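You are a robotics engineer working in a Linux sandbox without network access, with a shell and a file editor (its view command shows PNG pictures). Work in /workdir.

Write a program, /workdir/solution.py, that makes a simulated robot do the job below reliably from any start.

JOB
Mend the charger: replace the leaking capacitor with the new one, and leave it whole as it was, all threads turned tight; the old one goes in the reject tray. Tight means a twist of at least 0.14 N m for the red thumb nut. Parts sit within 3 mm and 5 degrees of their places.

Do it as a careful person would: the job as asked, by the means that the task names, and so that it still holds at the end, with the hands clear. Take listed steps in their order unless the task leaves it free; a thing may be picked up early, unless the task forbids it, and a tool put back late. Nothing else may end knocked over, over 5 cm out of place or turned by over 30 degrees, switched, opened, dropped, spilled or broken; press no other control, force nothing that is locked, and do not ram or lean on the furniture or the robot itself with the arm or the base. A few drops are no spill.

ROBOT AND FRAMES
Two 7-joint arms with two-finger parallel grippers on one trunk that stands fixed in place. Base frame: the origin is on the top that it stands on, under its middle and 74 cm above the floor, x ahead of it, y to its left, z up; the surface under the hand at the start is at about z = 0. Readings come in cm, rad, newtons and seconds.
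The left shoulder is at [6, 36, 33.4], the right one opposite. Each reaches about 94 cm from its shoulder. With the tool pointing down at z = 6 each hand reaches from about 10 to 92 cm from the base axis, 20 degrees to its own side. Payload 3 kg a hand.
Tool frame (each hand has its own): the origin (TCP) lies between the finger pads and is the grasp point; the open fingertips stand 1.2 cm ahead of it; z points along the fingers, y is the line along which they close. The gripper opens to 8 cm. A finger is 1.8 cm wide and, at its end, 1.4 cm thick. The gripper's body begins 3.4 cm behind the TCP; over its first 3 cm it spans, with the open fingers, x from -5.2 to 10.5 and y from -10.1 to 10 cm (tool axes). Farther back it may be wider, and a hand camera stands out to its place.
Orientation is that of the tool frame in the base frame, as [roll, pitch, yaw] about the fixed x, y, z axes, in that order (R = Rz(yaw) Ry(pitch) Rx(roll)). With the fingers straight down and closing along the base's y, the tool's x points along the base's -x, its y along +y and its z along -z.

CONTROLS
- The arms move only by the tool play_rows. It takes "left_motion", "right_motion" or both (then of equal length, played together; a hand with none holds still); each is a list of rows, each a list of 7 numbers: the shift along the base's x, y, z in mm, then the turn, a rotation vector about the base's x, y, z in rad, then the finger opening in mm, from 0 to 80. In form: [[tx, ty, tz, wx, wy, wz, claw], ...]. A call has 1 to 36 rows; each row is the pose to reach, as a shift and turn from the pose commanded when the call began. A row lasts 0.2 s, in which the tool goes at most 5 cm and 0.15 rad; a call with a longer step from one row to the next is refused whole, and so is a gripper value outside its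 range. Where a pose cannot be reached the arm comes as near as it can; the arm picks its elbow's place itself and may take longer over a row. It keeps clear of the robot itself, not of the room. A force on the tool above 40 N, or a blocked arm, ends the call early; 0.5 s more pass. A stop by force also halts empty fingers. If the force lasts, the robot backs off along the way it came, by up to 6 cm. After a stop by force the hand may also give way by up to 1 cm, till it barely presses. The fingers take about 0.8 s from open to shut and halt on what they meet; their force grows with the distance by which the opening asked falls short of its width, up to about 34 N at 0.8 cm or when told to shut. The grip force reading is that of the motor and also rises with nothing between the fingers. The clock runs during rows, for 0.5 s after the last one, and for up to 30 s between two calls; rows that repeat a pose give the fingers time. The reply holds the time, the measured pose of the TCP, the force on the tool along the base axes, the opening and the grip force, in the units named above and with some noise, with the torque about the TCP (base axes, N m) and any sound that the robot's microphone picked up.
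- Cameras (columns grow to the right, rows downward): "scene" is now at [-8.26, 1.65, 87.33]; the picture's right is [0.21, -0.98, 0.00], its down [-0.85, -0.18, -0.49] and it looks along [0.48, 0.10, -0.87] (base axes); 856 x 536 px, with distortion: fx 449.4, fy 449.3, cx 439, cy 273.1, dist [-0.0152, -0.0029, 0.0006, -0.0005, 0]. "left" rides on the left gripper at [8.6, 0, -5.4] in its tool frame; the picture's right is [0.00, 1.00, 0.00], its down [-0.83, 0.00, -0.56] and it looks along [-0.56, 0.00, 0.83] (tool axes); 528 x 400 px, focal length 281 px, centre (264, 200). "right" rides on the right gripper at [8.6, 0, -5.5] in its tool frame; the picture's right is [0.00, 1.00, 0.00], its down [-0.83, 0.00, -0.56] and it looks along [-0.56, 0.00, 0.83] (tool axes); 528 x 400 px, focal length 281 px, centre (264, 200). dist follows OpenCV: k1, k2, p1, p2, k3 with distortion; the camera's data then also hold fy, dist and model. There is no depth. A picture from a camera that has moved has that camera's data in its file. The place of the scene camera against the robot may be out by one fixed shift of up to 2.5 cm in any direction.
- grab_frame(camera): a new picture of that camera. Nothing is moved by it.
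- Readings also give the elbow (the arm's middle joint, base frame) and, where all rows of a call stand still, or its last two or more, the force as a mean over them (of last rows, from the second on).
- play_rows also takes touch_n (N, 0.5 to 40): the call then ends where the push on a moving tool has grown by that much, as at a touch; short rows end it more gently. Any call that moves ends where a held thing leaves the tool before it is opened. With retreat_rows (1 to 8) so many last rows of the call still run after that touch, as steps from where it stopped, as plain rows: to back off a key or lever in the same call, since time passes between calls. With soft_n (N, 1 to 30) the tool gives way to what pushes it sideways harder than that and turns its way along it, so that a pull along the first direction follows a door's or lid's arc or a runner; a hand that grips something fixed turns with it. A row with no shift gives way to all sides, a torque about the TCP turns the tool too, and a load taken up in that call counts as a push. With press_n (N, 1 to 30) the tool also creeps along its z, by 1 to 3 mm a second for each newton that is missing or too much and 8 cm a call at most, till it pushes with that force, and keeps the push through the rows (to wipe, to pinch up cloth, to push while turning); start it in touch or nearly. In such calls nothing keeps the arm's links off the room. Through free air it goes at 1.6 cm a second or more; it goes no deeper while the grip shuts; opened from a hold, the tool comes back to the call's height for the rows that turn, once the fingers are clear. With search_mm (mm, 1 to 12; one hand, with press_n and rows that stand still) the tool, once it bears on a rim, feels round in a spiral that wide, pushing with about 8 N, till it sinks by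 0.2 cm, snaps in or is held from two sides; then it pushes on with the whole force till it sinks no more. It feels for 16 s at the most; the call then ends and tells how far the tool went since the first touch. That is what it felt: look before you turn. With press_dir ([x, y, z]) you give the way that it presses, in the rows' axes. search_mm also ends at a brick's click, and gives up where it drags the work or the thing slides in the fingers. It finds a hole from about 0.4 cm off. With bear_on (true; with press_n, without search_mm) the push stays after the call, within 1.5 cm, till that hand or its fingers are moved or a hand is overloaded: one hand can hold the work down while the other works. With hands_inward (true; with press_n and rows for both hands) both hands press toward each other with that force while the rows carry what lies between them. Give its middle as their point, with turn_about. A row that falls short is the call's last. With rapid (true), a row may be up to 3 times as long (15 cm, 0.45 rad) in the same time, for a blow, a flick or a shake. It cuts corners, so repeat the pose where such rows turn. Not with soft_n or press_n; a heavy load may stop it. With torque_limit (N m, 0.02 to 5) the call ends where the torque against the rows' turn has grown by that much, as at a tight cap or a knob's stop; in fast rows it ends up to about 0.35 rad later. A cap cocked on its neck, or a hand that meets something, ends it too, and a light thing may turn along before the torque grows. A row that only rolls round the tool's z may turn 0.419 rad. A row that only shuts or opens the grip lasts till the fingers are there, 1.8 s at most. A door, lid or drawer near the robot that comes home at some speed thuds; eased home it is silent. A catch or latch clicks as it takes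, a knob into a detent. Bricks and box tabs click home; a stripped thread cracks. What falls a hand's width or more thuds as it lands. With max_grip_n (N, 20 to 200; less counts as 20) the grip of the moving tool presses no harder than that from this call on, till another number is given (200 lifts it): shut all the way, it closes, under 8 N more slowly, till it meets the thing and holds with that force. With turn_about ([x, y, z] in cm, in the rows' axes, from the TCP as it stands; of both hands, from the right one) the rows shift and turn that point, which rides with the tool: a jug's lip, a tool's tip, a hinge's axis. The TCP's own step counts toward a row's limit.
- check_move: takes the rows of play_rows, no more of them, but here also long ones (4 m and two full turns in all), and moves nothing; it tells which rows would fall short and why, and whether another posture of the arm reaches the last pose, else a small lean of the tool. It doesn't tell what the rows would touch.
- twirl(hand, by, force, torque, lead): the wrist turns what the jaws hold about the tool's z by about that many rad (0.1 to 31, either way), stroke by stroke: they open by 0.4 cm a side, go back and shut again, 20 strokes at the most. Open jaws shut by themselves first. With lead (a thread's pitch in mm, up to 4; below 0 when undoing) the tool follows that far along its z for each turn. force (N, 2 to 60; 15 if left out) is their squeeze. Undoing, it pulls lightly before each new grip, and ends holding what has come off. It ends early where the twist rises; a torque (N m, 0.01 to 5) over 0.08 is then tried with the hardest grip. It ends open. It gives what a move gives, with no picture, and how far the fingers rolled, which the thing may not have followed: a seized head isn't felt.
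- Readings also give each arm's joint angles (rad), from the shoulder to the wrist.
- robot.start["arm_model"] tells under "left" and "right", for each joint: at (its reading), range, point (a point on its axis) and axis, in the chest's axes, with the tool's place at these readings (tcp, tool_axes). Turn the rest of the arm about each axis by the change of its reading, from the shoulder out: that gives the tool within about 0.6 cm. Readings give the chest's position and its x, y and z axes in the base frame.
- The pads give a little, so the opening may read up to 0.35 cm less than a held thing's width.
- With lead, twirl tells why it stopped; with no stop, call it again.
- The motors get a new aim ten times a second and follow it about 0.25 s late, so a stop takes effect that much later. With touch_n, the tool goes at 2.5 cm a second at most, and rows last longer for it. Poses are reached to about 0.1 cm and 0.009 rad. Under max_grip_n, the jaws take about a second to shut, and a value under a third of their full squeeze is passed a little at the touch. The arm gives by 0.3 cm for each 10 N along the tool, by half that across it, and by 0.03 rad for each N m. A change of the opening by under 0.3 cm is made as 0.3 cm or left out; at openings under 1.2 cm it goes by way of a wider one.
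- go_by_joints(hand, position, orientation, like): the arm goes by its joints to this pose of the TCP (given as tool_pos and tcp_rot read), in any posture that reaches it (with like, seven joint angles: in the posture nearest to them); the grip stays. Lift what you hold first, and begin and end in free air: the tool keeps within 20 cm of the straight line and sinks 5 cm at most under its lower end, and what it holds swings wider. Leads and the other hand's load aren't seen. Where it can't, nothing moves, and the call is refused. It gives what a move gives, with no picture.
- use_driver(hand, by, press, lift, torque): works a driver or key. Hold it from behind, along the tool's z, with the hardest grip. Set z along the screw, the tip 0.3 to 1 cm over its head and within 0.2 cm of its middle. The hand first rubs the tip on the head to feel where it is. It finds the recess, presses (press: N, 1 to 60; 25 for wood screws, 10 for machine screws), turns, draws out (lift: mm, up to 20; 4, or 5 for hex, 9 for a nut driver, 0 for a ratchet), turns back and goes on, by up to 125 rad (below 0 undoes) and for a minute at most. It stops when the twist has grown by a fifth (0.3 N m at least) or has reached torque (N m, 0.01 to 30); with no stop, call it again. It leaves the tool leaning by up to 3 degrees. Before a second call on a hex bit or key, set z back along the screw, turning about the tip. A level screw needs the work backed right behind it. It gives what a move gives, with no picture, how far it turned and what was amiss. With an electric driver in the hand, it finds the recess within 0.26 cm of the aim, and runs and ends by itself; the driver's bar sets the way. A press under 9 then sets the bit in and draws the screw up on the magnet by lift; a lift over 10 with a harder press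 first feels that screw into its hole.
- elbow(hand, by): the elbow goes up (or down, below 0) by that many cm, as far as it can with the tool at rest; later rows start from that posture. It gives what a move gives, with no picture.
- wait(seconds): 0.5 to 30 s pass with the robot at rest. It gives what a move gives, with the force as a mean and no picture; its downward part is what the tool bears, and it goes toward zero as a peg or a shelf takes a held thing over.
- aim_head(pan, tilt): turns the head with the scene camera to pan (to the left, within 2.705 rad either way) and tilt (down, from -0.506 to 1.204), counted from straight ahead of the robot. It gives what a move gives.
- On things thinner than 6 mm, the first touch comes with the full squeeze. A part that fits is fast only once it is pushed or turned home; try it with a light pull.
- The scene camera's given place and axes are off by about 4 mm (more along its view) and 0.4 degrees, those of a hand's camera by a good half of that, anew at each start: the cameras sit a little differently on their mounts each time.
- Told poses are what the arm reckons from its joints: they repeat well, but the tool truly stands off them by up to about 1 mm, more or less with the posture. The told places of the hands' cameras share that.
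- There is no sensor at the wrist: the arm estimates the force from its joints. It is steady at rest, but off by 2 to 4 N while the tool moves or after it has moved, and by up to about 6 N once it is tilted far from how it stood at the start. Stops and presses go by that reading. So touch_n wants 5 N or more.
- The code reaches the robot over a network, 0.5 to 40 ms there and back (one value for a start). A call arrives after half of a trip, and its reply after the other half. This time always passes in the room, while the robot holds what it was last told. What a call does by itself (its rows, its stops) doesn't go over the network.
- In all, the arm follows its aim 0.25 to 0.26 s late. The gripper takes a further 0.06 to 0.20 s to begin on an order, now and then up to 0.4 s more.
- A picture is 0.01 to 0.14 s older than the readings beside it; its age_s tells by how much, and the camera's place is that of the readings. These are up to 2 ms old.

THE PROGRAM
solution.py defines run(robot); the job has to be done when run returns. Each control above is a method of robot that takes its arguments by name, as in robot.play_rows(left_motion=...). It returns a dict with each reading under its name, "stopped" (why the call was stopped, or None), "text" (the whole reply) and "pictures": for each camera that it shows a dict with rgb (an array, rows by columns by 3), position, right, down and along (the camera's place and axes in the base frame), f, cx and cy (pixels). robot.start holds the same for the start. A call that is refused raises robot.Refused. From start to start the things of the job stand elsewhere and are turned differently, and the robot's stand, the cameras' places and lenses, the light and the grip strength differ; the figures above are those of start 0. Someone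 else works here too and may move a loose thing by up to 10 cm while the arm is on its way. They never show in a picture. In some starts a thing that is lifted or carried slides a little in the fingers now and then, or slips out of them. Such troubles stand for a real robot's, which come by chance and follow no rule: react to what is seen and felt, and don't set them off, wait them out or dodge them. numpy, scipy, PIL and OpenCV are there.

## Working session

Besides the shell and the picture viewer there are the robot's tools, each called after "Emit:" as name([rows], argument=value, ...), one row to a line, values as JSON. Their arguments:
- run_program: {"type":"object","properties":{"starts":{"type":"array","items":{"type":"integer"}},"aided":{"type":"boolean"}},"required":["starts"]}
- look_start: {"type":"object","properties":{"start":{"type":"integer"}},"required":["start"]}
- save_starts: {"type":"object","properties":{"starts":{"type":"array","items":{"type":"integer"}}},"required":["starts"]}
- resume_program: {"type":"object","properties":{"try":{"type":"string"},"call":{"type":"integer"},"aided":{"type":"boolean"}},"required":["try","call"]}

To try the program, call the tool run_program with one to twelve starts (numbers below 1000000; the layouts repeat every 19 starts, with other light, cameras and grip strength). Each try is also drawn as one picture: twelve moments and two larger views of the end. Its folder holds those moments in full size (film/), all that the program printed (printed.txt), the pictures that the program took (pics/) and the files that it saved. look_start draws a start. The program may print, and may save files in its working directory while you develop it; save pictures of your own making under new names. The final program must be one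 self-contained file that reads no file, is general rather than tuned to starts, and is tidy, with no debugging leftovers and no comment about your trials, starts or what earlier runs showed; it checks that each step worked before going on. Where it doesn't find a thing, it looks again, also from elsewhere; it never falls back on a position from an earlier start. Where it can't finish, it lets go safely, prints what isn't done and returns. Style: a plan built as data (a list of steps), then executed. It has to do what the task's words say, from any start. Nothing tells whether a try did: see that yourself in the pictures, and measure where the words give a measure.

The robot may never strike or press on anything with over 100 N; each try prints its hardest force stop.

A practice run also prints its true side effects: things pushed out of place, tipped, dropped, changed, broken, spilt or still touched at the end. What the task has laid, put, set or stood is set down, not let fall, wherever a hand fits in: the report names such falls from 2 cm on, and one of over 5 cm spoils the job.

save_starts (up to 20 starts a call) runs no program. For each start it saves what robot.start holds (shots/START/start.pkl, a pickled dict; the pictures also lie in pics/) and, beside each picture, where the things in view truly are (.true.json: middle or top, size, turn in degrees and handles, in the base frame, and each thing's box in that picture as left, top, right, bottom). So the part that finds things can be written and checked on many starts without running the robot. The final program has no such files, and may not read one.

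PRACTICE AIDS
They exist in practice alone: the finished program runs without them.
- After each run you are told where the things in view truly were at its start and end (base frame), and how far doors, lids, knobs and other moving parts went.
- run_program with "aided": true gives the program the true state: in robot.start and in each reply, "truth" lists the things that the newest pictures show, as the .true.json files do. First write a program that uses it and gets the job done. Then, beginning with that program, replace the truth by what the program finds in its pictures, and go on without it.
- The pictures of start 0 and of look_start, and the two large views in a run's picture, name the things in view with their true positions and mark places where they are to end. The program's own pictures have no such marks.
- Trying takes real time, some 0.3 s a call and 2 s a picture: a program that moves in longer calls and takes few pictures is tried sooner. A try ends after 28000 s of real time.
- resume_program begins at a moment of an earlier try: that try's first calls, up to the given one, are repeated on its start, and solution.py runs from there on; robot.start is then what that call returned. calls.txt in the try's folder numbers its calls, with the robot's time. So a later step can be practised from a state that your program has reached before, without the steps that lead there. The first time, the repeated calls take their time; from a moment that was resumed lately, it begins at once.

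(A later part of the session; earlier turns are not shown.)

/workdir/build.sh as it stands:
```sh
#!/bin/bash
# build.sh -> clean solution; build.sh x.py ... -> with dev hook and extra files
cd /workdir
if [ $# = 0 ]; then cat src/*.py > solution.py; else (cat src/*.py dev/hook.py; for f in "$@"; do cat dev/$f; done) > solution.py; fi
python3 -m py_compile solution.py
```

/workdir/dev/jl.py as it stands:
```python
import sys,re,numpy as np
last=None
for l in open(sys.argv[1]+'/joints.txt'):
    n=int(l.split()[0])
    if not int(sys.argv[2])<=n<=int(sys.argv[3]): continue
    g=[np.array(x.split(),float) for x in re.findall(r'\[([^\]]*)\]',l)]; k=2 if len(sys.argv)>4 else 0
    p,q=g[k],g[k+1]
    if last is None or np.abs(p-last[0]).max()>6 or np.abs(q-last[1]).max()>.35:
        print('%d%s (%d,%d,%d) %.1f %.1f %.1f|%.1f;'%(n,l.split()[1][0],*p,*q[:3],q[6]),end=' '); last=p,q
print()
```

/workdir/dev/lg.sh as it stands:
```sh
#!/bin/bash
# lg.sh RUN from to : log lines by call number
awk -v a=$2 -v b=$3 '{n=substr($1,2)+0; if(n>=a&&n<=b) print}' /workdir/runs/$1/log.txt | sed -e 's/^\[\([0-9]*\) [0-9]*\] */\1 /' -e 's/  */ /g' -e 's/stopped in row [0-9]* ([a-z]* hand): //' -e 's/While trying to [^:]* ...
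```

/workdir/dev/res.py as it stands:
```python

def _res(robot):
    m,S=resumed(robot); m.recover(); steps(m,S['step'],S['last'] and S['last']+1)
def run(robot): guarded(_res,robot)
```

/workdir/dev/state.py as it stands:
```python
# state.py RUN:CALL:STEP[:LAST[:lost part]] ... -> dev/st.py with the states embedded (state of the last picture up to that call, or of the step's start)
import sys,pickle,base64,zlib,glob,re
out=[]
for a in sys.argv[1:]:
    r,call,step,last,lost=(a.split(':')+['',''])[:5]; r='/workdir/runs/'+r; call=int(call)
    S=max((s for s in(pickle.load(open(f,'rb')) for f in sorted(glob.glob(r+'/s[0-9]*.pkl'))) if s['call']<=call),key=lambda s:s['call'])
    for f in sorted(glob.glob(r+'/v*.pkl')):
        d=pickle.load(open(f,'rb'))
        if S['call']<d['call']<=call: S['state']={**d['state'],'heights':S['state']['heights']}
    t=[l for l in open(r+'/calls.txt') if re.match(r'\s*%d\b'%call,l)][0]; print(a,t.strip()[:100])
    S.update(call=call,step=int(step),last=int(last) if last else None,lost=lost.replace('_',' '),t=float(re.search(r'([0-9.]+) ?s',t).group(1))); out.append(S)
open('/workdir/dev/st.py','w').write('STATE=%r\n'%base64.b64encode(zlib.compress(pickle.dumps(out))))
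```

View /tmp/m.png

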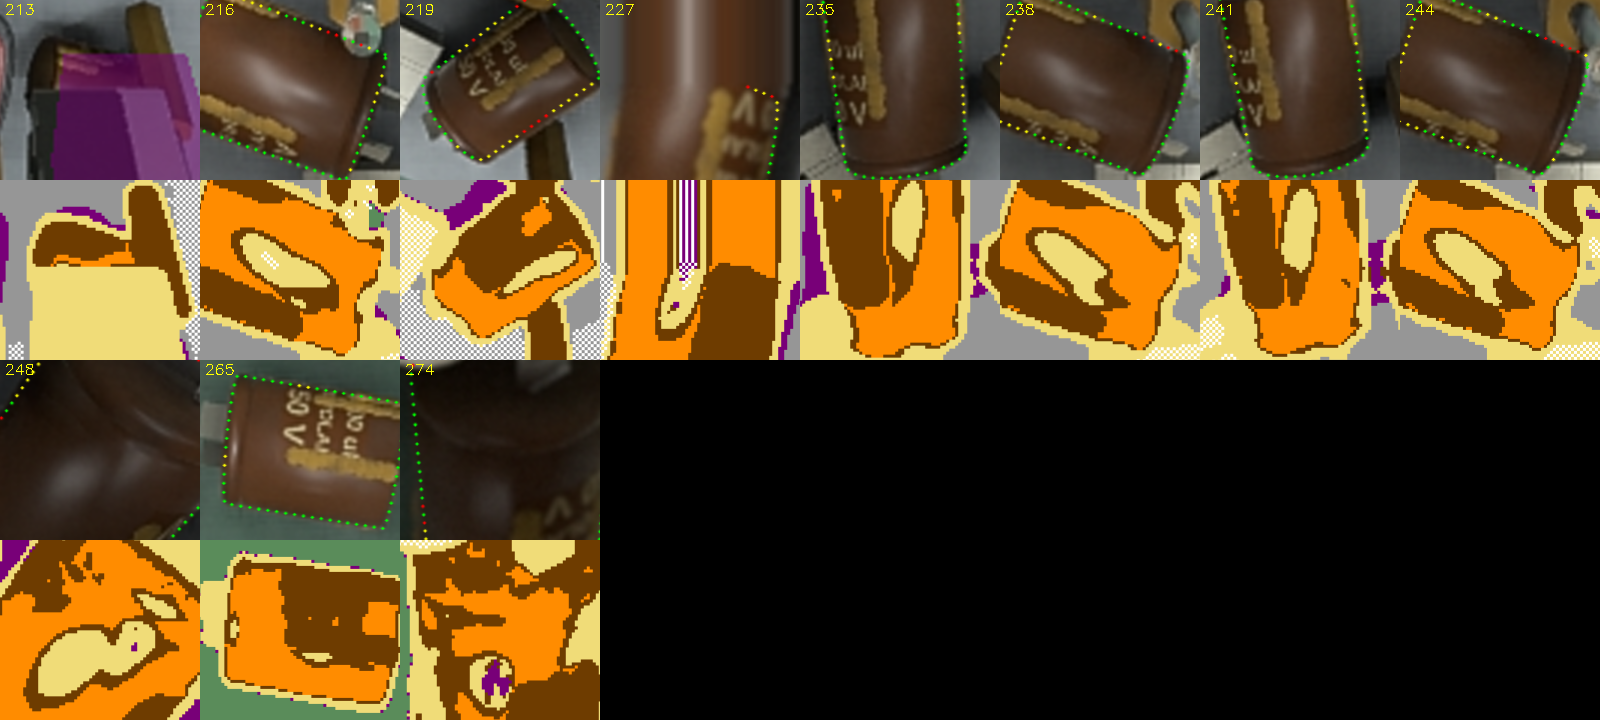

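```bash
cd /workdir; python3 dev/state.py 035_start21:429:17:18:first_nut 035_start31:381:16:16 035_start34:329:12:12 035_start47:210:9:9:old_capacitor 035_start39:191:9:11 && ./build.sh st.py res.py
```

```text
035_start21:429:17:18:first_nut 429 1046.2 s play_rows
035_start31:381:16:16 381 862.0 s grab_frame
035_start34:329:12:12 329 759.0 s grab_frame
035_start47:210:9:9:old_capacitor 210 604.7 s play_rows
035_start39:191:9:11 191 592.8 s play_rows
```

Emit:
resume_program(try="runs/035_start47", call=210, aided=true)

```text
start 47: the program ran to its end; ended at 674 s after 56 calls; force stops 0; side effects: none; picture: runs/040_start47/film.png
truly, at the start (base frame, cm): regulator board middle [32.8, 25.0, 7.9], turned -90.0 degrees; spacer sleeve middle [32.8, 30.8, 8.5], turned -90.0 degrees; slotted guard middle [32.8, 25.0, 9.5], turned -90.0 degrees; new capacitor middle [20.2, 21.4, 1.5], turned 86.0 degrees; red thumb nut middle [32.8, 30.8, 10.9], turned -90.0 degrees; red thumb nut middle [32.8, 19.2, 10.9], turned -90.0 degrees; leaking capacitor middle [32.8, 25.0, 4.2], turned -90.0 degrees; reject tray top [39.5, 6.7, 0.4], turned 72.0 degrees; charger leaflet middle [61.2, 26.4, 13.3], turned -93.0 degrees; charger middle [36.0, 25.0, 5.6], turned -90.0 degrees; reject tray middle [39.5, 6.7, 1.4], turned -108.0 degrees
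truly, at the end (base frame, cm): regulator board middle [12.0, 11.0, 1.3], turned -91.0 degrees; spacer sleeve middle [26.9, 10.9, 1.6], turned -90.0 degrees; spacer sleeve middle [26.9, -7.0, 1.6], turned -21.0 degrees; slotted guard middle [16.9, -1.0, 0.8], turned -120.0 degrees; new capacitor middle [20.2, 21.4, 1.5], turned 86.0 degrees; red thumb nut middle [23.9, -2.2, 0.7], turned 112.0 degrees; red thumb nut middle [40.0, -4.0, 0.7], turned 131.0 degrees; leaking capacitor middle [39.5, 6.3, 1.9], turned 163.0 degrees; reject tray top [39.5, 6.7, 0.4], turned 72.0 degrees; reject tray middle [39.5, 6.7, 1.4], turned -108.0 degrees; capacitor holder middle [28.5, 4.9, 0.6], turned -78.0 degrees; charger middle [36.0, 25.0, 5.6], turned -90.0 degrees; yellow plug middle [32.6, -13.4, 0.7], turned -20.0 degrees; red plug middle [36.3, -16.2, 0.7], turned -20.0 degrees; black plug middle [28.7, -14.2, 0.7], turned -20.0 degrees; white plug middle [25.0, -15.4, 0.7], turned -20.0 degrees
227 While trying to put the leaking capacitor in the reject tray: the fingers met something on their way to the old capacitor.
```

```bash
cd /workdir; bash dev/lg.sh 040_start47 0 999 190
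```

```text
210 STEP 9 put the leaking capacitor in the reject tray j [ 1.7 0.6 -0.6 -0. ]
213 find reject tray [39.57 6.77 1.4 ] yaw72.0 err[ 0.07 0.07 -0. ] true -108.0/0
222 examine old capacitor at [35. 22. 3.] s0.80/m67/t90/z1.5 s0.79/m66/t90/z1.5 s0.79/m66/t90/z1.5 n22 1s [34.55 21.5 2.98] yaw158.2 tilt90.0 err[ 0.35 -0.1 -0.12] true 70.0/90
222 find old capacitor [34.55 21.5 2.98] yaw158.2 tilt90.0 err[ 0.35 -0.1 -0.12] true 70.0/90
223 choose_grasp right move it w4.6 [34.7 20.9 3.2] yaw68 lean-0 awk24.7
226 confirm old capacitor d[0.15 0.19 0. ] dyaw1.9 s0.70
227 play_rows z4.26 F [-0.5, 0.6, -0.5] gap 6.07 TOUCH 
227 *** the fingers met something on their way to the old capacitor.
231 find reject tray [39.6 6.77 1.4 ] yaw72.0 err[ 0.1 0.07 -0. ] true -108.0/0
239 elbow z17.99 F [-1.2, -0.1, -0.7] gap 6.07 right hand OOR: row 1 
247 examine old capacitor at [36. 22. 3.] s0.85/m71/t90/z1.5 s0.85/m71/t90/z1.5 s0.84/m70/t90/z1.5 n22 1s [35.77 21.6 2.98] yaw2.4 tilt90.0 err[ 0.37 0.1 -0.12] true 94.0/90
247 find old capacitor [35.77 21.6 2.98] yaw2.4 tilt90.0 err[ 0.37 0.1 -0.12] true 94.0/90
248 choose_grasp right move it w2.9 [36.3 21.6 3.2] yaw2 lean-0 awk4.0
251 confirm old capacitor d[ 0.12 -0.08 0. ] dyaw0.3 s0.46
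254 take hold[ 2.47 -0. 0.16] rot[ 0.1 -90. -0.1] gap2.86
257 place_in_tray [39.9 7.6 2.5] yaw72 lean-10
259 confirm reject tray d[-0.01 0.04 0. ] dyaw0.0 s0.64
261 play_rows z2.37 F [-0.7, -0.9, 0.6] gap 2.86 TOUCH 
266 find reject tray [39.58 6.77 1.4 ] yaw71.9 err[ 0.08 0.07 -0. ] true -108.0/0
```

Emit:
resume_program(try="runs/035_start34", call=329, aided=true)

```text
start 34: the program ran to its end; ended at 850 s after 76 calls; force stops 1, the hardest at 40 N; side effects: none; picture: runs/041_start34/film.png
truly, at the start (base frame, cm): regulator board middle [32.8, 15.0, 7.9], turned -90.0 degrees; slotted guard middle [32.8, 15.0, 9.5], turned -90.0 degrees; new capacitor middle [22.9, 23.0, 1.5], turned 166.0 degrees; red thumb nut middle [32.8, 20.8, 10.9], turned -90.0 degrees; red thumb nut middle [32.8, 9.2, 10.9], turned -90.0 degrees; leaking capacitor middle [32.8, 15.0, 4.2], turned -90.0 degrees; reject tray top [39.6, -2.8, 0.4], turned 90.0 degrees; charger leaflet middle [59.5, 20.5, 13.3], turned -83.0 degrees; reject tray middle [39.6, -2.8, 1.4], turned -90.0 degrees; charger middle [36.0, 15.0, 5.6], turned -90.0 degrees
truly, at the end (base frame, cm): regulator board middle [32.7, 15.1, 7.9], turned -90.0 degrees; spacer sleeve middle [25.1, -12.9, 1.6], turned -90.0 degrees; spacer sleeve middle [30.1, -1.9, 1.6], turned -90.0 degrees; slotted guard middle [15.1, 17.2, 0.8], turned -90.0 degrees; red thumb nut middle [40.2, -12.4, 1.0], turned -172.0 degrees; red thumb nut middle [33.0, -14.1, 0.7], turned 84.0 degrees; leaking capacitor middle [41.2, -1.9, 1.9], turned 9.0 degrees; reject tray top [39.6, -2.8, 0.4], turned 90.0 degrees; charger middle [35.9, 15.0, 5.6], turned -90.0 degrees; capacitor holder middle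 [23.5, 3.8, 0.6], turned -99.0 degrees; reject tray middle [39.6, -2.8, 1.4], turned -90.0 degrees; charger leaflet middle [59.5, 20.5, 13.3], turned -83.0 degrees; yellow plug middle [32.6, -23.4, 0.7], turned -20.0 degrees; black plug middle [28.7, -24.2, 0.7], turned -20.0 degrees; white plug middle [25.0, -25.4, 0.7], turned -20.0 degrees; red plug middle [36.3, -26.2, 0.7], turned -20.0 degrees
376 While trying to put the board back: the board slipped out of the fingers.
```

```bash
cd /workdir; bash dev/lg.sh 041_start34 0 999 210; python3 dev/jl.py runs/041_start34 345 380 | tail -40
```

```text
330 STEP 12 put the board back j [ 0.9 -0.4 0.4 -0.5]
333 find charger [35.89 14.95 5.6 ] yaw90.2 err[-0.01 -0.05 0. ] true -90.0/0
347 elbow z18.09 F [-1.2, 0.2, 0.3] gap 4.59 right hand OOR: row 1 
349 examine board at [ 8. -6. 1.] s0.84/m284/t0/z-0.0 s0.84/m282/t0/z-0.0 s0.81/m262/t0/z-0.0 n8 1s [ 8.37 -3.95 1.2 ] yaw81.6 err[-0.03 -0.15 -0.1 ] true -98.0/0
349 find board [ 8.37 -3.95 1.2 ] yaw81.6 err[-0.03 -0.15 -0.1 ] true -98.0/0
350 choose_grasp right move it w4.1 [ 8.4 -3.9 2.8] yaw172 lean-25 awk0.0
353 confirm board d[-0.03 0.06 0. ] dyaw0.2 s0.76
356 play_rows z2.88 F [-0.7, -0.5, -0.8] gap 4.29 stops so far: 1, the hardest at 40 N | the force on the tool passed its limit at 40 N (the readings are from after the stop) 
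356 take hold[ 1.2 -0. 2.62] rot[-19.6 19.6 -88.4] gap4.29
358 choose_place [16. -2. 2.9] yaw-180 lean-25 tilt0 rest0
361 play_rows z2.90 F [0.0, 0.3, -0.3] gap 3.92 stops so far: 1, the hardest at 40 N | TOUCH 
364 set_down board s0.72 [16.08 -1.93 1.21] yaw90.1 err[-0.02 -0.13 0.01] true -90.0/0
367 find board [16.1 -1.95 1.21] yaw90.1 err[ 0. -0.15 0.01] true -90.0/0
368 choose_grasp right fit it w3.0 [16.1 -2. 1.8] yaw90 lean-0 awk0.0
371 confirm board d[-0.04 0.04 0. ] dyaw0.0 s0.92
375 take hold[-0.03 -0. 1.8 ] rot[-0. 0.2 -0. ] gap2.96
376 play_rows z12.60 F [0.7, 0.7, 1.7] gap 2.04 stops so far: 1, the hardest at 40 N | the held thing left the tool 
376 *** the board slipped out of the fingers.
380 find charger [35.86 14.94 5.6 ] yaw90.2 err[-0.04 -0.06 0. ] true -90.0/0
388 elbow z18.06 F [-2.0, 0.0, 0.4] gap 2.04 right hand OOR: row 1 | stops so far: 1, the hardest at 40 N 
390 examine board at [16. -3. 1.] s0.91/m315/t0/z-0.0 s0.90/m312/t0/z0.0 s0.87/m281/t0/z-0.0 n8 1s [16.18 -2.08 1.2 ] yaw89.9 err[-0.02 -0.18 -0.1 ] true -90.0/0
390 find board [16.18 -2.08 1.2 ] yaw89.9 err[-0.02 -0.18 -0.1 ] true -90.0/0
391 choose_grasp right fit it w3.0 [16.2 -2.1 1.8] yaw90 lean-0 awk0.0
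394 confirm board d[-0.02 0.05 0. ] dyaw0.1 s0.91
397 take hold[-0.03 -0. 1.77] rot[-0. 0.1 -0. ] gap2.96
400 gauge hold[-0. 0.05 1.7 ] rot[-0.2 0.3 -0.3] s0.88 [32.66 14.93 14.54] yaw89.7 tilt0.1 err[-0.04 -0.17 -0.06] true -90.0/0
400 confirm charger d[ 0.16 -0.08 0. ] dyaw0.0 s0.70
403 play_rows z8.43 F [-1.5, 0.4, -0.6] gap 2.96 stops so far: 1, the hardest at 40 N | TOUCH 
403 slide_home board left 0.03 F[-1.5 0.4 -0.6]
347e (12,-8,18) 1.0 -0.6 0.5|-1.5; 348p (12,-5,18) 1.0 -0.5 0.4|-2.0; 352p (8,-4,7) 1.3 0.1 0.2|-2.6; 357p (8,-4,18) 1.2 -0.4 0.2|-2.2; 359p (16,-2,7) 1.1 0.2 0.1|-2.6; 366p (16,-4,18) 0.8 -0.4 0.5|-0.5; 370p (16,-2,6) 0.7 0.2 0.4|0.0; 376p (16,-2,13) 0.6 -0.2 0.8|-0.5; 379p (36,10,18) 0.4 0.2 0.6|-0.4; 
```

Emit:
resume_program(try="runs/035_start21", call=429, aided=true)

```text
start 21: the program ran to its end; ended at 1316 s after 104 calls; force stops 0; side effects: none; picture: runs/042_start21/film.png
truly, at the start (base frame, cm): regulator board middle [32.8, 15.0, 7.9], turned -90.0 degrees; slotted guard middle [32.8, 15.0, 9.5], turned -90.0 degrees; new capacitor middle [25.0, -8.4, 1.5], turned 135.0 degrees; red thumb nut middle [32.8, 20.8, 10.9], turned -90.0 degrees; red thumb nut middle [32.8, 9.2, 10.9], turned -90.0 degrees; leaking capacitor middle [32.8, 15.0, 4.2], turned -90.0 degrees; reject tray top [41.8, -3.3, 0.4], turned 97.0 degrees; charger leaflet middle [59.4, 10.4, 13.3], turned -90.0 degrees; reject tray middle [41.8, -3.3, 1.4], turned -83.0 degrees; charger middle [36.0, 15.0, 5.6], turned -90.0 degrees
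truly, at the end (base frame, cm): regulator board middle [32.6, 15.0, 7.9], turned -89.0 degrees; slotted guard middle [32.5, 15.0, 9.4], turned -89.0 degrees; new capacitor middle [32.6, 14.9, 4.2], turned 91.0 degrees; red thumb nut middle [32.6, 20.7, 10.9], turned 75.0 degrees; red thumb nut middle [32.6, 9.1, 10.9], turned -79.0 degrees; leaking capacitor middle [42.7, -4.0, 1.9], turned -71.0 degrees; reject tray top [41.8, -3.3, 0.4], turned 97.0 degrees; wiring chart middle [64.9, -48.0, 13.3], turned -90.0 degrees; red plug middle [36.3, -26.2, 0.7], turned -20.0 degrees; white plug middle [25.0, -25.4, 0.7], turned -20.0 degrees; black plug middle [28.7, -24.2, 0.7], turned -20.0 degrees; yellow plug middle [32.6, -23.4, 0.7], turned -20.0 degrees
```

```bash
cd /workdir; bash dev/lg.sh 042_start21 0 999 210
```

```text
430 STEP 17 turn the first thumb nut tight j [ 0.6 -0.3 0.1 -0.9]
433 find charger [35.8 15.24 5.6 ] yaw91.1 err[-0.1 0.24 -0. ] true -89.0/0
442 examine first nut at [ 36. -18. 1.] s0.79/m37/t90/z-0.1 s0.78/m36/t93/z-0.2 s0.75/m33/t90/z-0.1 n17 1s [ 36.44 -17.8 1. ] yaw-3.9 tilt90.0 err[0.04 0.1 0. ] true -95.0/90
442 find first nut [ 36.44 -17.8 1. ] yaw-3.9 tilt90.0 err[0.04 0.1 0. ] true -95.0/90
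443 choose_grasp right move it w2.1 [ 36.7 -17.8 1.4] yaw-4 lean-0 awk0.0
446 confirm first nut d[-0.01 -0.01 0. ] dyaw-0.5 s0.85
450 take hold[ 0.86 -0. 0.34] rot[ 0. -90. -0.] gap1.98
452 choose_place [ 35. -14.8 1.4] yaw90 lean-0 tilt90 rest90
455 play_rows z1.36 F [0.2, -1.0, 0.5] gap 1.98 TOUCH 
458 set_down first nut s0.75 [ 35.09 -14.93 1. ] yaw90.3 tilt90.0 err[-0.01 0.17 0. ] true 0.0/90
461 find first nut [ 35.12 -14.91 1. ] yaw90.0 tilt90.0 err[0.02 0.19 0. ] true 0.0/90
462 choose_grasp right move it w2.1 [ 35.1 -14.7 1.7] yaw90 lean45 awk0.0
465 confirm first nut d[-0.03 -0. 0. ] dyaw-0.2 s0.71
468 take hold[ 0.21 -0. 1.07] rot[ 0. 44.7 0.1] gap1.98
470 choose_place [ 35.3 -14.5 1.3] yaw120 lean-25 tilt20 rest0
473 play_rows z1.62 F [-1.7, -1.0, -0.9] gap 1.97 TOUCH 
476 set_down first nut s0.65 [ 35.28 -14.33 0.68] yaw120.0 err[ 0.08 0.07 -0.02] true 8.0/0
479 find first nut [ 35.31 -14.3 0.67] yaw120.3 err[ 0.11 0.1 -0.03] true 8.0/0
480 choose_grasp right fit it w2.1 [ 35.3 -14.3 1.4] yaw120 lean-0 awk0.0
483 confirm first nut d[-0.05 0.02 0. ] dyaw-1.3 s0.93
486 take hold[-0.07 -0. 1.47] rot[-0. -0.4 0.2] gap1.98
489 gauge hold[-0.07 -0.03 1.46] rot[-0. -0.4 -0. ] s0.23 [32.73 9.43 14.05] yaw91.2 tilt0.1 err[ 0.03 0.13 -0.05] true -21.0/0
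489 confirm charger d[0.02 0.04 0. ] dyaw-0.4 s0.78
494 play_rows z12.19 F [2.2, -0.8, 1.0] gap 1.97 TOUCH 
494 slide_home first nut left 0.50 F[ 2.2 -0.8 1. ]
498 twirl z11.92 F [0.4, 0.5, -0.5] gap 3.19 fingers rolled: 17.977 | strokes: 7 T[-0.01, -0.06, -0.02]
500 twirl z11.73 F [-0.2, -1.1, 0.6] gap 3.2 fingers rolled: 17.977 | strokes: 7 T[0.17, -0.1, 0.04]
502 twirl z11.67 F [1.4, -0.5, 0.5] gap 3.2 fingers rolled: 1.745 | strokes: 3 | stopped: the twist at the wrist rose to the torque asked for T[0.05, 0.09, 0.0]
529 wring 0.39 0.05/2.11 0.08/2.10 0.00/2.06 -0.08/2.03 0.02/1.97 0.21/1.97 0.32/1.97 0.36/1.97 0.32/1.97 0.44/1.97 0.44/1.98 0.18/2.00 0.36/2.04 0.30/2.06 0.28/2.09 0.19/2.10 idle 0.01
530 STEP 18 take the hands away j [0.6 0.3 0.4 0.2]
```

```bash
cd /workdir; ./build.sh full.py; cp -r src /tmp/src_043
```

```text
(no output)
```

Emit:
run_program(starts=[38,41,42,43,44,48,54,31,39,34,58,70], aided=true)

```text
start 38: the program ran to its end; ended at 1304 s after 504 calls; force stops 0; side effects: none; picture: runs/043_start38/film.png
truly, at the start (base frame, cm): regulator board middle [32.8, 15.0, 7.9], turned -90.0 degrees; slotted guard middle [32.8, 15.0, 9.5], turned -90.0 degrees; new capacitor middle [24.1, 18.1, 1.5], turned 151.0 degrees; red thumb nut middle [32.8, 20.8, 10.9], turned -90.0 degrees; red thumb nut middle [32.8, 9.2, 10.9], turned -90.0 degrees; leaking capacitor middle [32.8, 15.0, 4.2], turned -90.0 degrees; reject tray top [38.5, -1.2, 0.4], turned 97.0 degrees; charger leaflet middle [56.7, 16.8, 13.3], turned -89.0 degrees; reject tray middle [38.5, -1.2, 1.4], turned -83.0 degrees; charger middle [36.0, 15.0, 5.6], turned -90.0 degrees
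truly, at the end (base frame, cm): regulator board middle [32.7, 15.0, 7.9], turned -90.0 degrees; spacer sleeve middle [32.7, 20.8, 8.5], turned -89.0 degrees; spacer sleeve middle [32.7, 9.2, 8.5], turned -91.0 degrees; slotted guard middle [32.7, 15.0, 9.4], turned -90.0 degrees; new capacitor middle [32.7, 15.0, 4.2], turned -88.0 degrees; red thumb nut middle [32.7, 20.7, 10.9], turned 76.0 degrees; red thumb nut middle [32.8, 9.1, 10.9], turned 0.0 degrees; leaking capacitor middle [38.1, -1.1, 1.9], turned -75.0 degrees; reject tray top [38.5, -1.2, 0.4], turned 97.0 degrees; wiring chart middle [64.9, -48.0, 13.3], turned -90.0 degrees; red plug middle [36.3, -26.2, 0.7], turned -20.0 degrees; white plug middle [25.0, -25.4, 0.7], turned -20.0 degrees; black plug middle [28.7, -24.2, 0.7], turned -20.0 degrees; yellow plug middle [32.6, -23.4, 0.7], turned -20.0 degrees
198 While trying to plug in the new capacitor: the new capacitor is not where it was.
316 While trying to put the second sleeve back: the second sleeve was not seen in the fingers.
504 The charger is mended.

start 41: the program ran to its end; ended at 1286 s after 477 calls; force stops 0; side effects: none; picture: runs/043_start41/film.png
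truly, at the start (base frame, cm): regulator board middle [22.8, 15.0, 7.9], turned -90.0 degrees; slotted guard middle [22.8, 15.0, 9.5], turned -90.0 degrees; new capacitor middle [12.1, 14.3, 1.5], turned -30.0 degrees; red thumb nut middle [22.8, 20.8, 10.9], turned -90.0 degrees; red thumb nut middle [22.8, 9.2, 10.9], turned -90.0 degrees; reject tray top [32.5, -3.2, 0.4], turned 93.0 degrees; charger leaflet middle [52.4, 20.7, 13.3], turned -88.0 degrees; reject tray middle [32.5, -3.2, 1.4], turned -87.0 degrees
truly, at the end (base frame, cm): regulator board middle [22.7, 15.0, 7.9], turned -89.0 degrees; slotted guard middle [22.7, 14.9, 9.4], turned -89.0 degrees; new capacitor middle [22.6, 15.0, 4.2], turned 91.0 degrees; red thumb nut middle [22.6, 20.7, 10.9], turned -175.0 degrees; red thumb nut middle [22.7, 9.1, 10.9], turned 93.0 degrees; leaking capacitor middle [33.3, -3.7, 1.9], turned -75.0 degrees; reject tray top [32.6, -3.2, 0.4], turned 93.0 degrees; wiring chart middle [54.9, -48.0, 13.3], turned -90.0 degrees; red plug middle [26.3, -26.2, 0.7], turned -20.0 degrees
477 The charger is mended.

start 42: the program ran to its end; ended at 1094 s after 517 calls; force stops 0; side effects: none; picture: runs/043_start42/film.png
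truly, at the start (base frame, cm): regulator board middle [22.8, 20.0, 7.9], turned -90.0 degrees; slotted guard middle [22.8, 20.0, 9.5], turned -90.0 degrees; new capacitor middle [15.2, -2.1, 1.5], turned 16.0 degrees; red thumb nut middle [22.8, 25.8, 10.9], turned -90.0 degrees; red thumb nut middle [22.8, 14.2, 10.9], turned -90.0 degrees; reject tray top [29.2, -1.9, 0.4], turned 74.0 degrees; charger leaflet middle [49.5, 22.4, 13.3], turned -80.0 degrees; charger middle [26.0, 20.0, 5.6], turned -90.0 degrees; reject tray middle [29.2, -1.9, 1.4], turned -106.0 degrees
truly, at the end (base frame, cm): regulator board middle [22.7, 19.9, 7.9], turned -90.0 degrees; spacer sleeve middle [22.7, 25.8, 8.5], turned -90.0 degrees; spacer sleeve middle [22.7, 14.2, 8.5], turned -89.0 degrees; slotted guard middle [28.0, 36.0, 0.8], turned -150.0 degrees; red thumb nut middle [20.0, 5.0, 0.7], turned -126.0 degrees; red thumb nut middle [19.1, -9.2, 0.7], turned 147.0 degrees; leaking capacitor middle [31.3, -1.7, 1.9], turned -9.0 degrees; reject tray top [29.2, -1.9, 0.4], turned 74.0 degrees; wiring chart middle [54.9, -43.0, 13.3], turned -90.0 degrees
384 While trying to put the guard back: the guard is nowhere to be seen.
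410 While trying to put the guard back: the guard is nowhere to be seen.
436 While trying to put the guard back: the guard is nowhere to be seen.
462 While trying to put the guard back: the guard is nowhere to be seen.
488 While trying to put the guard back: the guard is nowhere to be seen.
514 While trying to put the guard back: the guard is nowhere to be seen.
514 Not done: put the guard back; turn the second thumb nut tight; turn the first thumb nut tight; take the hands away.

start 43: the program ran to its end; ended at 1293 s after 475 calls; force stops 0; side effects: none; picture: runs/043_start43/film.png
truly, at the start (base frame, cm): regulator board middle [22.8, 15.0, 7.9], turned -90.0 degrees; slotted guard middle [22.8, 15.0, 9.5], turned -90.0 degrees; new capacitor middle [12.5, -9.7, 1.5], turned 101.0 degrees; red thumb nut middle [22.8, 20.8, 10.9], turned -90.0 degrees; red thumb nut middle [22.8, 9.2, 10.9], turned -90.0 degrees; leaking capacitor middle [22.8, 15.0, 4.2], turned -90.0 degrees; reject tray top [29.3, -5.5, 0.4], turned 84.0 degrees; charger leaflet middle [49.1, 6.4, 13.3], turned -81.0 degrees; reject tray middle [29.3, -5.5, 1.4], turned -96.0 degrees; charger middle [26.0, 15.0, 5.6], turned -90.0 degrees
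truly, at the end (base frame, cm): regulator board middle [22.7, 15.0, 7.9], turned -90.0 degrees; spacer sleeve middle [22.7, 20.8, 8.5], turned 36.0 degrees; slotted guard middle [22.7, 15.0, 9.4], turned -90.0 degrees; new capacitor middle [22.7, 15.0, 4.2], turned 90.0 degrees; red thumb nut middle [22.7, 20.7, 10.9], turned 106.0 degrees; red thumb nut middle [22.7, 9.1, 10.9], turned 94.0 degrees; leaking capacitor middle [28.7, -4.9, 1.9], turned 0.0 degrees; reject tray top [29.3, -5.5, 0.4], turned 84.0 degrees; wiring chart middle [54.9, -48.0, 13.3], turned -90.0 degrees; red plug middle [26.3, -26.2, 0.7], turned -20.0 degrees
84 While trying to undo the second thumb nut: the second nut met nothing to stand on.
475 The charger is mended.

start 44: the program ran to its end; ended at 707 s after 289 calls; force stops 0; side effects: none; picture: runs/043_start44/film.png
truly, at the start (base frame, cm): regulator board middle [27.8, 15.0, 7.9], turned -90.0 degrees; slotted guard middle [27.8, 15.0, 9.5], turned -90.0 degrees; new capacitor middle [26.6, 30.3, 1.5], turned 42.0 degrees; red thumb nut middle [27.8, 20.8, 10.9], turned -90.0 degrees; red thumb nut middle [27.8, 9.2, 10.9], turned -90.0 degrees; leaking capacitor middle [27.8, 15.0, 4.2], turned -90.0 degrees; reject tray top [33.1, -2.4, 0.4], turned 77.0 degrees; charger leaflet middle [51.6, 6.3, 13.3], turned -90.0 degrees; reject tray middle [33.1, -2.4, 1.4], turned -103.0 degrees; charger middle [31.0, 15.0, 5.6], turned -90.0 degrees; red plug middle [31.3, -26.2, 0.7], turned -20.0 degrees; yellow plug middle [27.6, -23.4, 0.7], turned -20.0 degrees; capacitor holder middle [15.5, 2.7, 0.6], turned -126.0 degrees; black plug middle [23.7, -24.2, 0.7], turned -20.0 degrees
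truly, at the end (base frame, cm): regulator board middle [14.1, 15.9, 2.9], turned -90.0 degrees; spacer sleeve middle [14.0, -7.2, 1.6], turned -91.0 degrees; spacer sleeve middle [23.0, -3.1, 1.6], turned -91.0 degrees; slotted guard middle [14.0, 15.9, 0.8], turned -90.0 degrees; new capacitor middle [26.6, 30.3, 1.5], turned 42.0 degrees; red thumb nut middle [29.0, -15.9, 0.7], turned -112.0 degrees; red thumb nut middle [21.0, -6.8, 0.7], turned -112.0 degrees; leaking capacitor middle [32.3, -2.6, 1.9], turned -85.0 degrees; reject tray top [33.1, -2.4, 0.4], turned 77.0 degrees; charger middle [30.9, 15.0, 5.6], turned -90.0 degrees; capacitor holder middle [15.5, 2.7, 0.6], turned -126.0 degrees; charger leaflet middle [51.6, 6.3, 13.3], turned -90.0 degrees; reject tray middle [33.1, -2.4, 1.4], turned -103.0 degrees
203 While trying to plug in the new capacitor: the new capacitor is nowhere to be seen.
218 While trying to plug in the new capacitor: the new capacitor is nowhere to be seen.
233 While trying to plug in the new capacitor: the new capacitor is nowhere to be seen.
248 While trying to plug in the new capacitor: the new capacitor is nowhere to be seen.
263 While trying to plug in the new capacitor: the new capacitor is nowhere to be seen.
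278 While trying to plug in the new capacitor: the new capacitor is nowhere to be seen.
278 Not done: plug in the new capacitor; put the board back; put the second sleeve back; put the first sleeve back; put the guard back; turn the second th
279 While trying to let go: the right hand cannot reach [ 39. -24.  29.].
281 While trying to let go: the right hand cannot reach [ 39. -24.  29.].
283 While trying to let go: the right hand cannot reach [ 39. -24.  29.].
285 While trying to let go: the right hand cannot reach [ 39. -24.  29.].
287 While trying to let go: the right hand cannot reach [ 39. -24.  29.].
289 While trying to let go: the right hand cannot reach [ 39. -24.  29.].

start 48: the program ran to its end; ended at 1386 s after 564 calls; force stops 0; side effects: none; picture: runs/043_start48/film.png
truly, at the start (base frame, cm): regulator board middle [27.8, 15.0, 7.9], turned -90.0 degrees; slotted guard middle [27.8, 15.0, 9.5], turned -90.0 degrees; new capacitor middle [17.9, 13.3, 1.5], turned 37.0 degrees; red thumb nut middle [27.8, 20.8, 10.9], turned -90.0 degrees; red thumb nut middle [27.8, 9.2, 10.9], turned -90.0 degrees; leaking capacitor middle [27.8, 15.0, 4.2], turned -90.0 degrees; reject tray top [34.0, -5.5, 0.4], turned 86.0 degrees; charger leaflet middle [54.3, 11.9, 13.3], turned -95.0 degrees; reject tray middle [34.0, -5.5, 1.4], turned -94.0 degrees; charger middle [31.0, 15.0, 5.6], turned -90.0 degrees
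truly, at the end (base frame, cm): regulator board middle [27.8, 15.1, 7.9], turned -90.0 degrees; spacer sleeve middle [27.8, 20.8, 8.5], turned -92.0 degrees; spacer sleeve middle [27.7, 9.2, 8.5], turned -90.0 degrees; slotted guard middle [27.8, 15.1, 9.4], turned -90.0 degrees; new capacitor middle [27.8, 14.9, 4.2], turned -90.0 degrees; red thumb nut middle [27.7, 20.8, 10.9], turned 78.0 degrees; red thumb nut middle [27.7, 9.2, 10.9], turned 15.0 degrees; leaking capacitor middle [33.2, -3.1, 1.9], turned -88.0 degrees; reject tray top [34.0, -5.5, 0.4], turned 86.0 degrees; wiring chart middle [59.9, -48.0, 13.3], turned -90.0 degrees; red plug middle [31.3, -26.2, 0.7], turned -20.0 degrees; yellow plug middle [27.6, -23.4, 0.7], turned -20.0 degrees; black plug middle [23.7, -24.2, 0.7], turned -20.0 degrees; white plug middle [20.0, -25.4, 0.7], turned -20.0 degrees
221 While trying to plug in the new capacitor: the new capacitor is not where it was.
277 While trying to plug in the new capacitor: the blades of the new capacitor were not seen.
421 While trying to put the guard back: the guard slipped out of the fingers.
564 The charger is mended.

start 54: the program ran to its end; ended at 703 s after 335 calls; force stops 0; side effects: none; picture: runs/043_start54/film.png
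truly, at the start (base frame, cm): regulator board middle [22.8, 20.0, 7.9], turned -90.0 degrees; slotted guard middle [22.8, 20.0, 9.5], turned -90.0 degrees; new capacitor middle [11.3, 17.3, 1.5], turned -106.0 degrees; red thumb nut middle [22.8, 25.8, 10.9], turned -90.0 degrees; red thumb nut middle [22.8, 14.2, 10.9], turned -90.0 degrees; reject tray top [27.9, -0.5, 0.4], turned 86.0 degrees; charger leaflet middle [46.4, 26.0, 13.3], turned -87.0 degrees; reject tray middle [27.9, -0.5, 1.4], turned -94.0 degrees
truly, at the end (base frame, cm): regulator board middle [15.1, -6.0, 2.9], turned -90.0 degrees; spacer sleeve middle [29.0, -8.9, 1.6], turned -90.0 degrees; spacer sleeve middle [19.9, 3.9, 1.6], turned -153.0 degrees; slotted guard middle [15.0, -6.0, 0.8], turned -90.0 degrees; new capacitor middle [4.4, 17.2, 1.5], turned -141.0 degrees; red thumb nut middle [20.9, -9.0, 0.7], turned 83.0 degrees; leaking capacitor middle [28.6, -1.0, 1.9], turned 100.0 degrees; reject tray top [27.9, -0.5, 0.4], turned 86.0 degrees; capacitor holder middle [13.9, 6.1, 0.6], turned -91.0 degrees; charger middle [26.0, 20.0, 5.6], turned -90.0 degrees; reject tray middle [27.9, -0.5, 1.4], turned -94.0 degrees; charger leaflet middle [46.4, 26.0, 13.3], turned -87.0 degrees; black plug middle [18.7, -19.2, 0.7], turned -20.0 degrees; white plug middle [15.0, -20.4, 0.7], turned -20.0 degrees
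202 While trying to plug in the new capacitor: the new capacitor is not where it was.
234 While trying to plug in the new capacitor: the new capacitor is nowhere to be seen.
260 While trying to plug in the new capacitor: the new capacitor is nowhere to be seen.
283 While trying to plug in the new capacitor: the new capacitor is nowhere to be seen.
306 While trying to plug in the new capacitor: the new capacitor is nowhere to be seen.
329 While trying to plug in the new capacitor: the new capacitor is nowhere to be seen.
329 Not done: plug in the new capacitor; put the board back; put the second sleeve back; put the first sleeve back; put the guard back; turn the second th
330 While trying to let go: the right hand cannot reach [ 39. -24.  29.].
331 While trying to let go: the right hand cannot reach [ 39. -24.  29.].
332 While trying to let go: the right hand cannot reach [ 39. -24.  29.].
333 While trying to let go: the right hand cannot reach [ 39. -24.  29.].
334 While trying to let go: the right hand cannot reach [ 39. -24.  29.].
335 While trying to let go: the right hand cannot reach [ 39. -24.  29.].

start 31: the program ran to its end; ended at 927 s after 412 calls; force stops 0; side effects: none; picture: runs/043_start31/film.png
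truly, at the start (base frame, cm): regulator board middle [32.8, 20.0, 7.9], turned -90.0 degrees; spacer sleeve middle [32.8, 25.8, 8.5], turned -90.0 degrees; slotted guard middle [32.8, 20.0, 9.5], turned -90.0 degrees; new capacitor middle [23.8, 24.5, 1.5], turned -41.0 degrees; red thumb nut middle [32.8, 25.8, 10.9], turned -90.0 degrees; red thumb nut middle [32.8, 14.2, 10.9], turned -90.0 degrees; leaking capacitor middle [32.8, 20.0, 4.2], turned -90.0 degrees; reject tray top [43.1, -0.6, 0.4], turned 95.0 degrees; charger leaflet middle [61.9, 18.5, 13.3], turned -86.0 degrees; reject tray middle [43.1, -0.6, 1.4], turned -85.0 degrees; charger middle [36.0, 20.0, 5.6], turned -90.0 degrees; capacitor holder middle [30.6, -0.7, 0.6], turned -75.0 degrees
truly, at the end (base frame, cm): regulator board middle [16.1, 0.0, 1.3], turned -90.0 degrees; spacer sleeve middle [23.1, -3.1, 1.6], turned -90.0 degrees; spacer sleeve middle [33.1, 5.1, 1.6], turned -90.0 degrees; slotted guard middle [16.1, 16.9, 0.8], turned -89.0 degrees; new capacitor middle [19.4, 32.9, 1.5], turned -7.0 degrees; red thumb nut middle [28.1, -11.9, 0.7], turned 132.0 degrees; red thumb nut middle [26.1, -7.0, 0.7], turned 131.0 degrees; leaking capacitor middle [44.5, 0.3, 1.9], turned 12.0 degrees; reject tray top [43.1, -0.6, 0.4], turned 95.0 degrees; wiring chart middle [64.9, -43.0, 13.3], turned -90.0 degrees
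200 While trying to plug in the new capacitor: the new capacitor is not where it was.
257 While trying to plug in the new capacitor: the new capacitor is nowhere to be seen.
295 While trying to plug in the new capacitor: the new capacitor is nowhere to be seen.
333 While trying to plug in the new capacitor: the new capacitor is nowhere to be seen.
371 While trying to plug in the new capacitor: the new capacitor is nowhere to be seen.
409 While trying to plug in the new capacitor: the new capacitor is nowhere to be seen.
409 Not done: plug in the new capacitor; put the board back; put the second sleeve back; put the first sleeve back; put the guard back; turn the second th

start 39: the program ran to its end; ended at 1232 s after 443 calls; force stops 0; side effects: none; picture: runs/043_start39/film.png
truly, at the start (base frame, cm): regulator board middle [22.8, 15.0, 7.9], turned -90.0 degrees; slotted guard middle [22.8, 15.0, 9.5], turned -90.0 degrees; new capacitor middle [12.3, 9.3, 1.5], turned 173.0 degrees; red thumb nut middle [22.8, 20.8, 10.9], turned -90.0 degrees; red thumb nut middle [22.8, 9.2, 10.9], turned -90.0 degrees; leaking capacitor middle [22.8, 15.0, 4.2], turned -90.0 degrees; reject tray top [34.2, -1.0, 0.4], turned 89.0 degrees; charger leaflet middle [51.0, 14.0, 13.3], turned -89.0 degrees; reject tray middle [34.2, -1.0, 1.4], turned -91.0 degrees; charger middle [26.0, 15.0, 5.6], turned -90.0 degrees; capacitor holder middle [17.8, -5.0, 0.6], turned -72.0 degrees
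truly, at the end (base frame, cm): regulator board middle [22.7, 15.0, 7.9], turned -90.0 degrees; slotted guard middle [22.7, 15.0, 9.4], turned -90.0 degrees; new capacitor middle [22.7, 15.0, 4.2], turned 90.0 degrees; red thumb nut middle [22.6, 20.7, 10.9], turned 96.0 degrees; red thumb nut middle [22.7, 9.1, 10.9], turned 76.0 degrees; leaking capacitor middle [33.1, -0.4, 1.9], turned -84.0 degrees; reject tray top [34.2, -1.0, 0.4], turned 89.0 degrees; wiring chart middle [54.9, -48.0, 13.3], turned -90.0 degrees; red plug middle [26.3, -26.2, 0.7], turned -20.0 degrees
443 The charger is mended.

start 34: the program ran to its end; ended at 1246 s after 474 calls; force stops 0; side effects: none; picture: runs/043_start34/film.png
truly, at the start (base frame, cm): regulator board middle [32.8, 15.0, 7.9], turned -90.0 degrees; slotted guard middle [32.8, 15.0, 9.5], turned -90.0 degrees; new capacitor middle [22.9, 23.0, 1.5], turned 166.0 degrees; red thumb nut middle [32.8, 20.8, 10.9], turned -90.0 degrees; red thumb nut middle [32.8, 9.2, 10.9], turned -90.0 degrees; leaking capacitor middle [32.8, 15.0, 4.2], turned -90.0 degrees; reject tray top [39.6, -2.8, 0.4], turned 90.0 degrees; charger leaflet middle [59.5, 20.5, 13.3], turned -83.0 degrees; reject tray middle [39.6, -2.8, 1.4], turned -90.0 degrees; charger middle [36.0, 15.0, 5.6], turned -90.0 degrees
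truly, at the end (base frame, cm): regulator board middle [32.6, 15.0, 7.9], turned -91.0 degrees; spacer sleeve middle [32.7, 20.8, 8.5], turned -91.0 degrees; slotted guard middle [32.6, 15.0, 9.4], turned -91.0 degrees; new capacitor middle [32.6, 14.9, 4.2], turned 90.0 degrees; red thumb nut middle [32.7, 20.8, 10.9], turned 70.0 degrees; red thumb nut middle [32.6, 9.2, 10.9], turned 51.0 degrees; leaking capacitor middle [38.7, -3.8, 1.9], turned 10.0 degrees; reject tray top [39.6, -2.8, 0.4], turned 90.0 degrees; wiring chart middle [64.9, -48.0, 13.3], turned -90.0 degrees; red plug middle [36.3, -26.2, 0.7], turned -20.0 degrees; white plug middle [25.0, -25.4, 0.7], turned -20.0 degrees; black plug middle [28.7, -24.2, 0.7], turned -20.0 degrees; yellow plug middle [32.6, -23.4, 0.7], turned -20.0 degrees
474 The charger is mended.

start 58: the program ran to its end; ended at 1328 s after 516 calls; force stops 0; side effects: none; picture: runs/043_start58/film.png
truly, at the start (base frame, cm): regulator board middle [22.8, 15.0, 7.9], turned -90.0 degrees; slotted guard middle [22.8, 15.0, 9.5], turned -90.0 degrees; new capacitor middle [12.3, 9.3, 1.5], turned 173.0 degrees; red thumb nut middle [22.8, 20.8, 10.9], turned -90.0 degrees; red thumb nut middle [22.8, 9.2, 10.9], turned -90.0 degrees; leaking capacitor middle [22.8, 15.0, 4.2], turned -90.0 degrees; reject tray top [34.2, -1.0, 0.4], turned 89.0 degrees; charger leaflet middle [51.0, 14.0, 13.3], turned -89.0 degrees; reject tray middle [34.2, -1.0, 1.4], turned -91.0 degrees
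truly, at the end (base frame, cm): regulator board middle [22.6, 15.1, 7.9], turned -90.0 degrees; slotted guard middle [22.6, 15.1, 9.4], turned -90.0 degrees; new capacitor middle [22.7, 15.0, 4.2], turned 90.0 degrees; red thumb nut middle [22.7, 20.8, 10.9], turned 134.0 degrees; red thumb nut middle [22.7, 9.2, 10.9], turned 23.0 degrees; leaking capacitor middle [33.3, -0.1, 1.9], turned -80.0 degrees; reject tray top [34.2, -1.0, 0.4], turned 89.0 degrees; wiring chart middle [54.9, -48.0, 13.3], turned -90.0 degrees; red plug middle [26.3, -26.2, 0.7], turned -20.0 degrees
75 While trying to undo the second thumb nut: the second nut slipped out of the fingers.
160 While trying to lift off the second sleeve: the second sleeve slipped out of the fingers.
363 While trying to put the guard back: the guard slipped out of the fingers.
516 The charger is mended.

start 70: the program ran to its end; ended at 1371 s after 546 calls; force stops 0; side effects: none; picture: runs/043_start70/film.png
truly, at the start (base frame, cm): regulator board middle [27.8, 25.0, 7.9], turned -90.0 degrees; slotted guard middle [27.8, 25.0, 9.5], turned -90.0 degrees; new capacitor middle [36.6, 43.4, 1.5], turned -31.0 degrees; red thumb nut middle [27.8, 30.8, 10.9], turned -90.0 degrees; red thumb nut middle [27.8, 19.2, 10.9], turned -90.0 degrees; leaking capacitor middle [27.8, 25.0, 4.2], turned -90.0 degrees; reject tray top [32.2, 5.7, 0.4], turned 86.0 degrees; charger leaflet middle [54.2, 20.5, 13.3], turned -100.0 degrees; charger middle [31.0, 25.0, 5.6], turned -90.0 degrees; reject tray middle [32.2, 5.7, 1.4], turned -94.0 degrees
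truly, at the end (base frame, cm): regulator board middle [27.7, 25.1, 7.9], turned -91.0 degrees; slotted guard middle [27.7, 25.1, 9.4], turned -91.0 degrees; new capacitor middle [27.7, 25.1, 4.2], turned 90.0 degrees; red thumb nut middle [27.8, 30.8, 10.9], turned 75.0 degrees; red thumb nut middle [27.7, 19.2, 10.9], turned 72.0 degrees; leaking capacitor middle [31.3, 7.4, 1.9], turned -85.0 degrees; reject tray top [32.1, 5.7, 0.4], turned 87.0 degrees; wiring chart middle [59.9, -38.0, 13.3], turned -90.0 degrees
301 While trying to put the board back: the right hand cannot reach [12. -7.  2.].
302 While trying to put the board back: the right hand cannot reach [12. -7. 18.].
546 The charger is mended.
```

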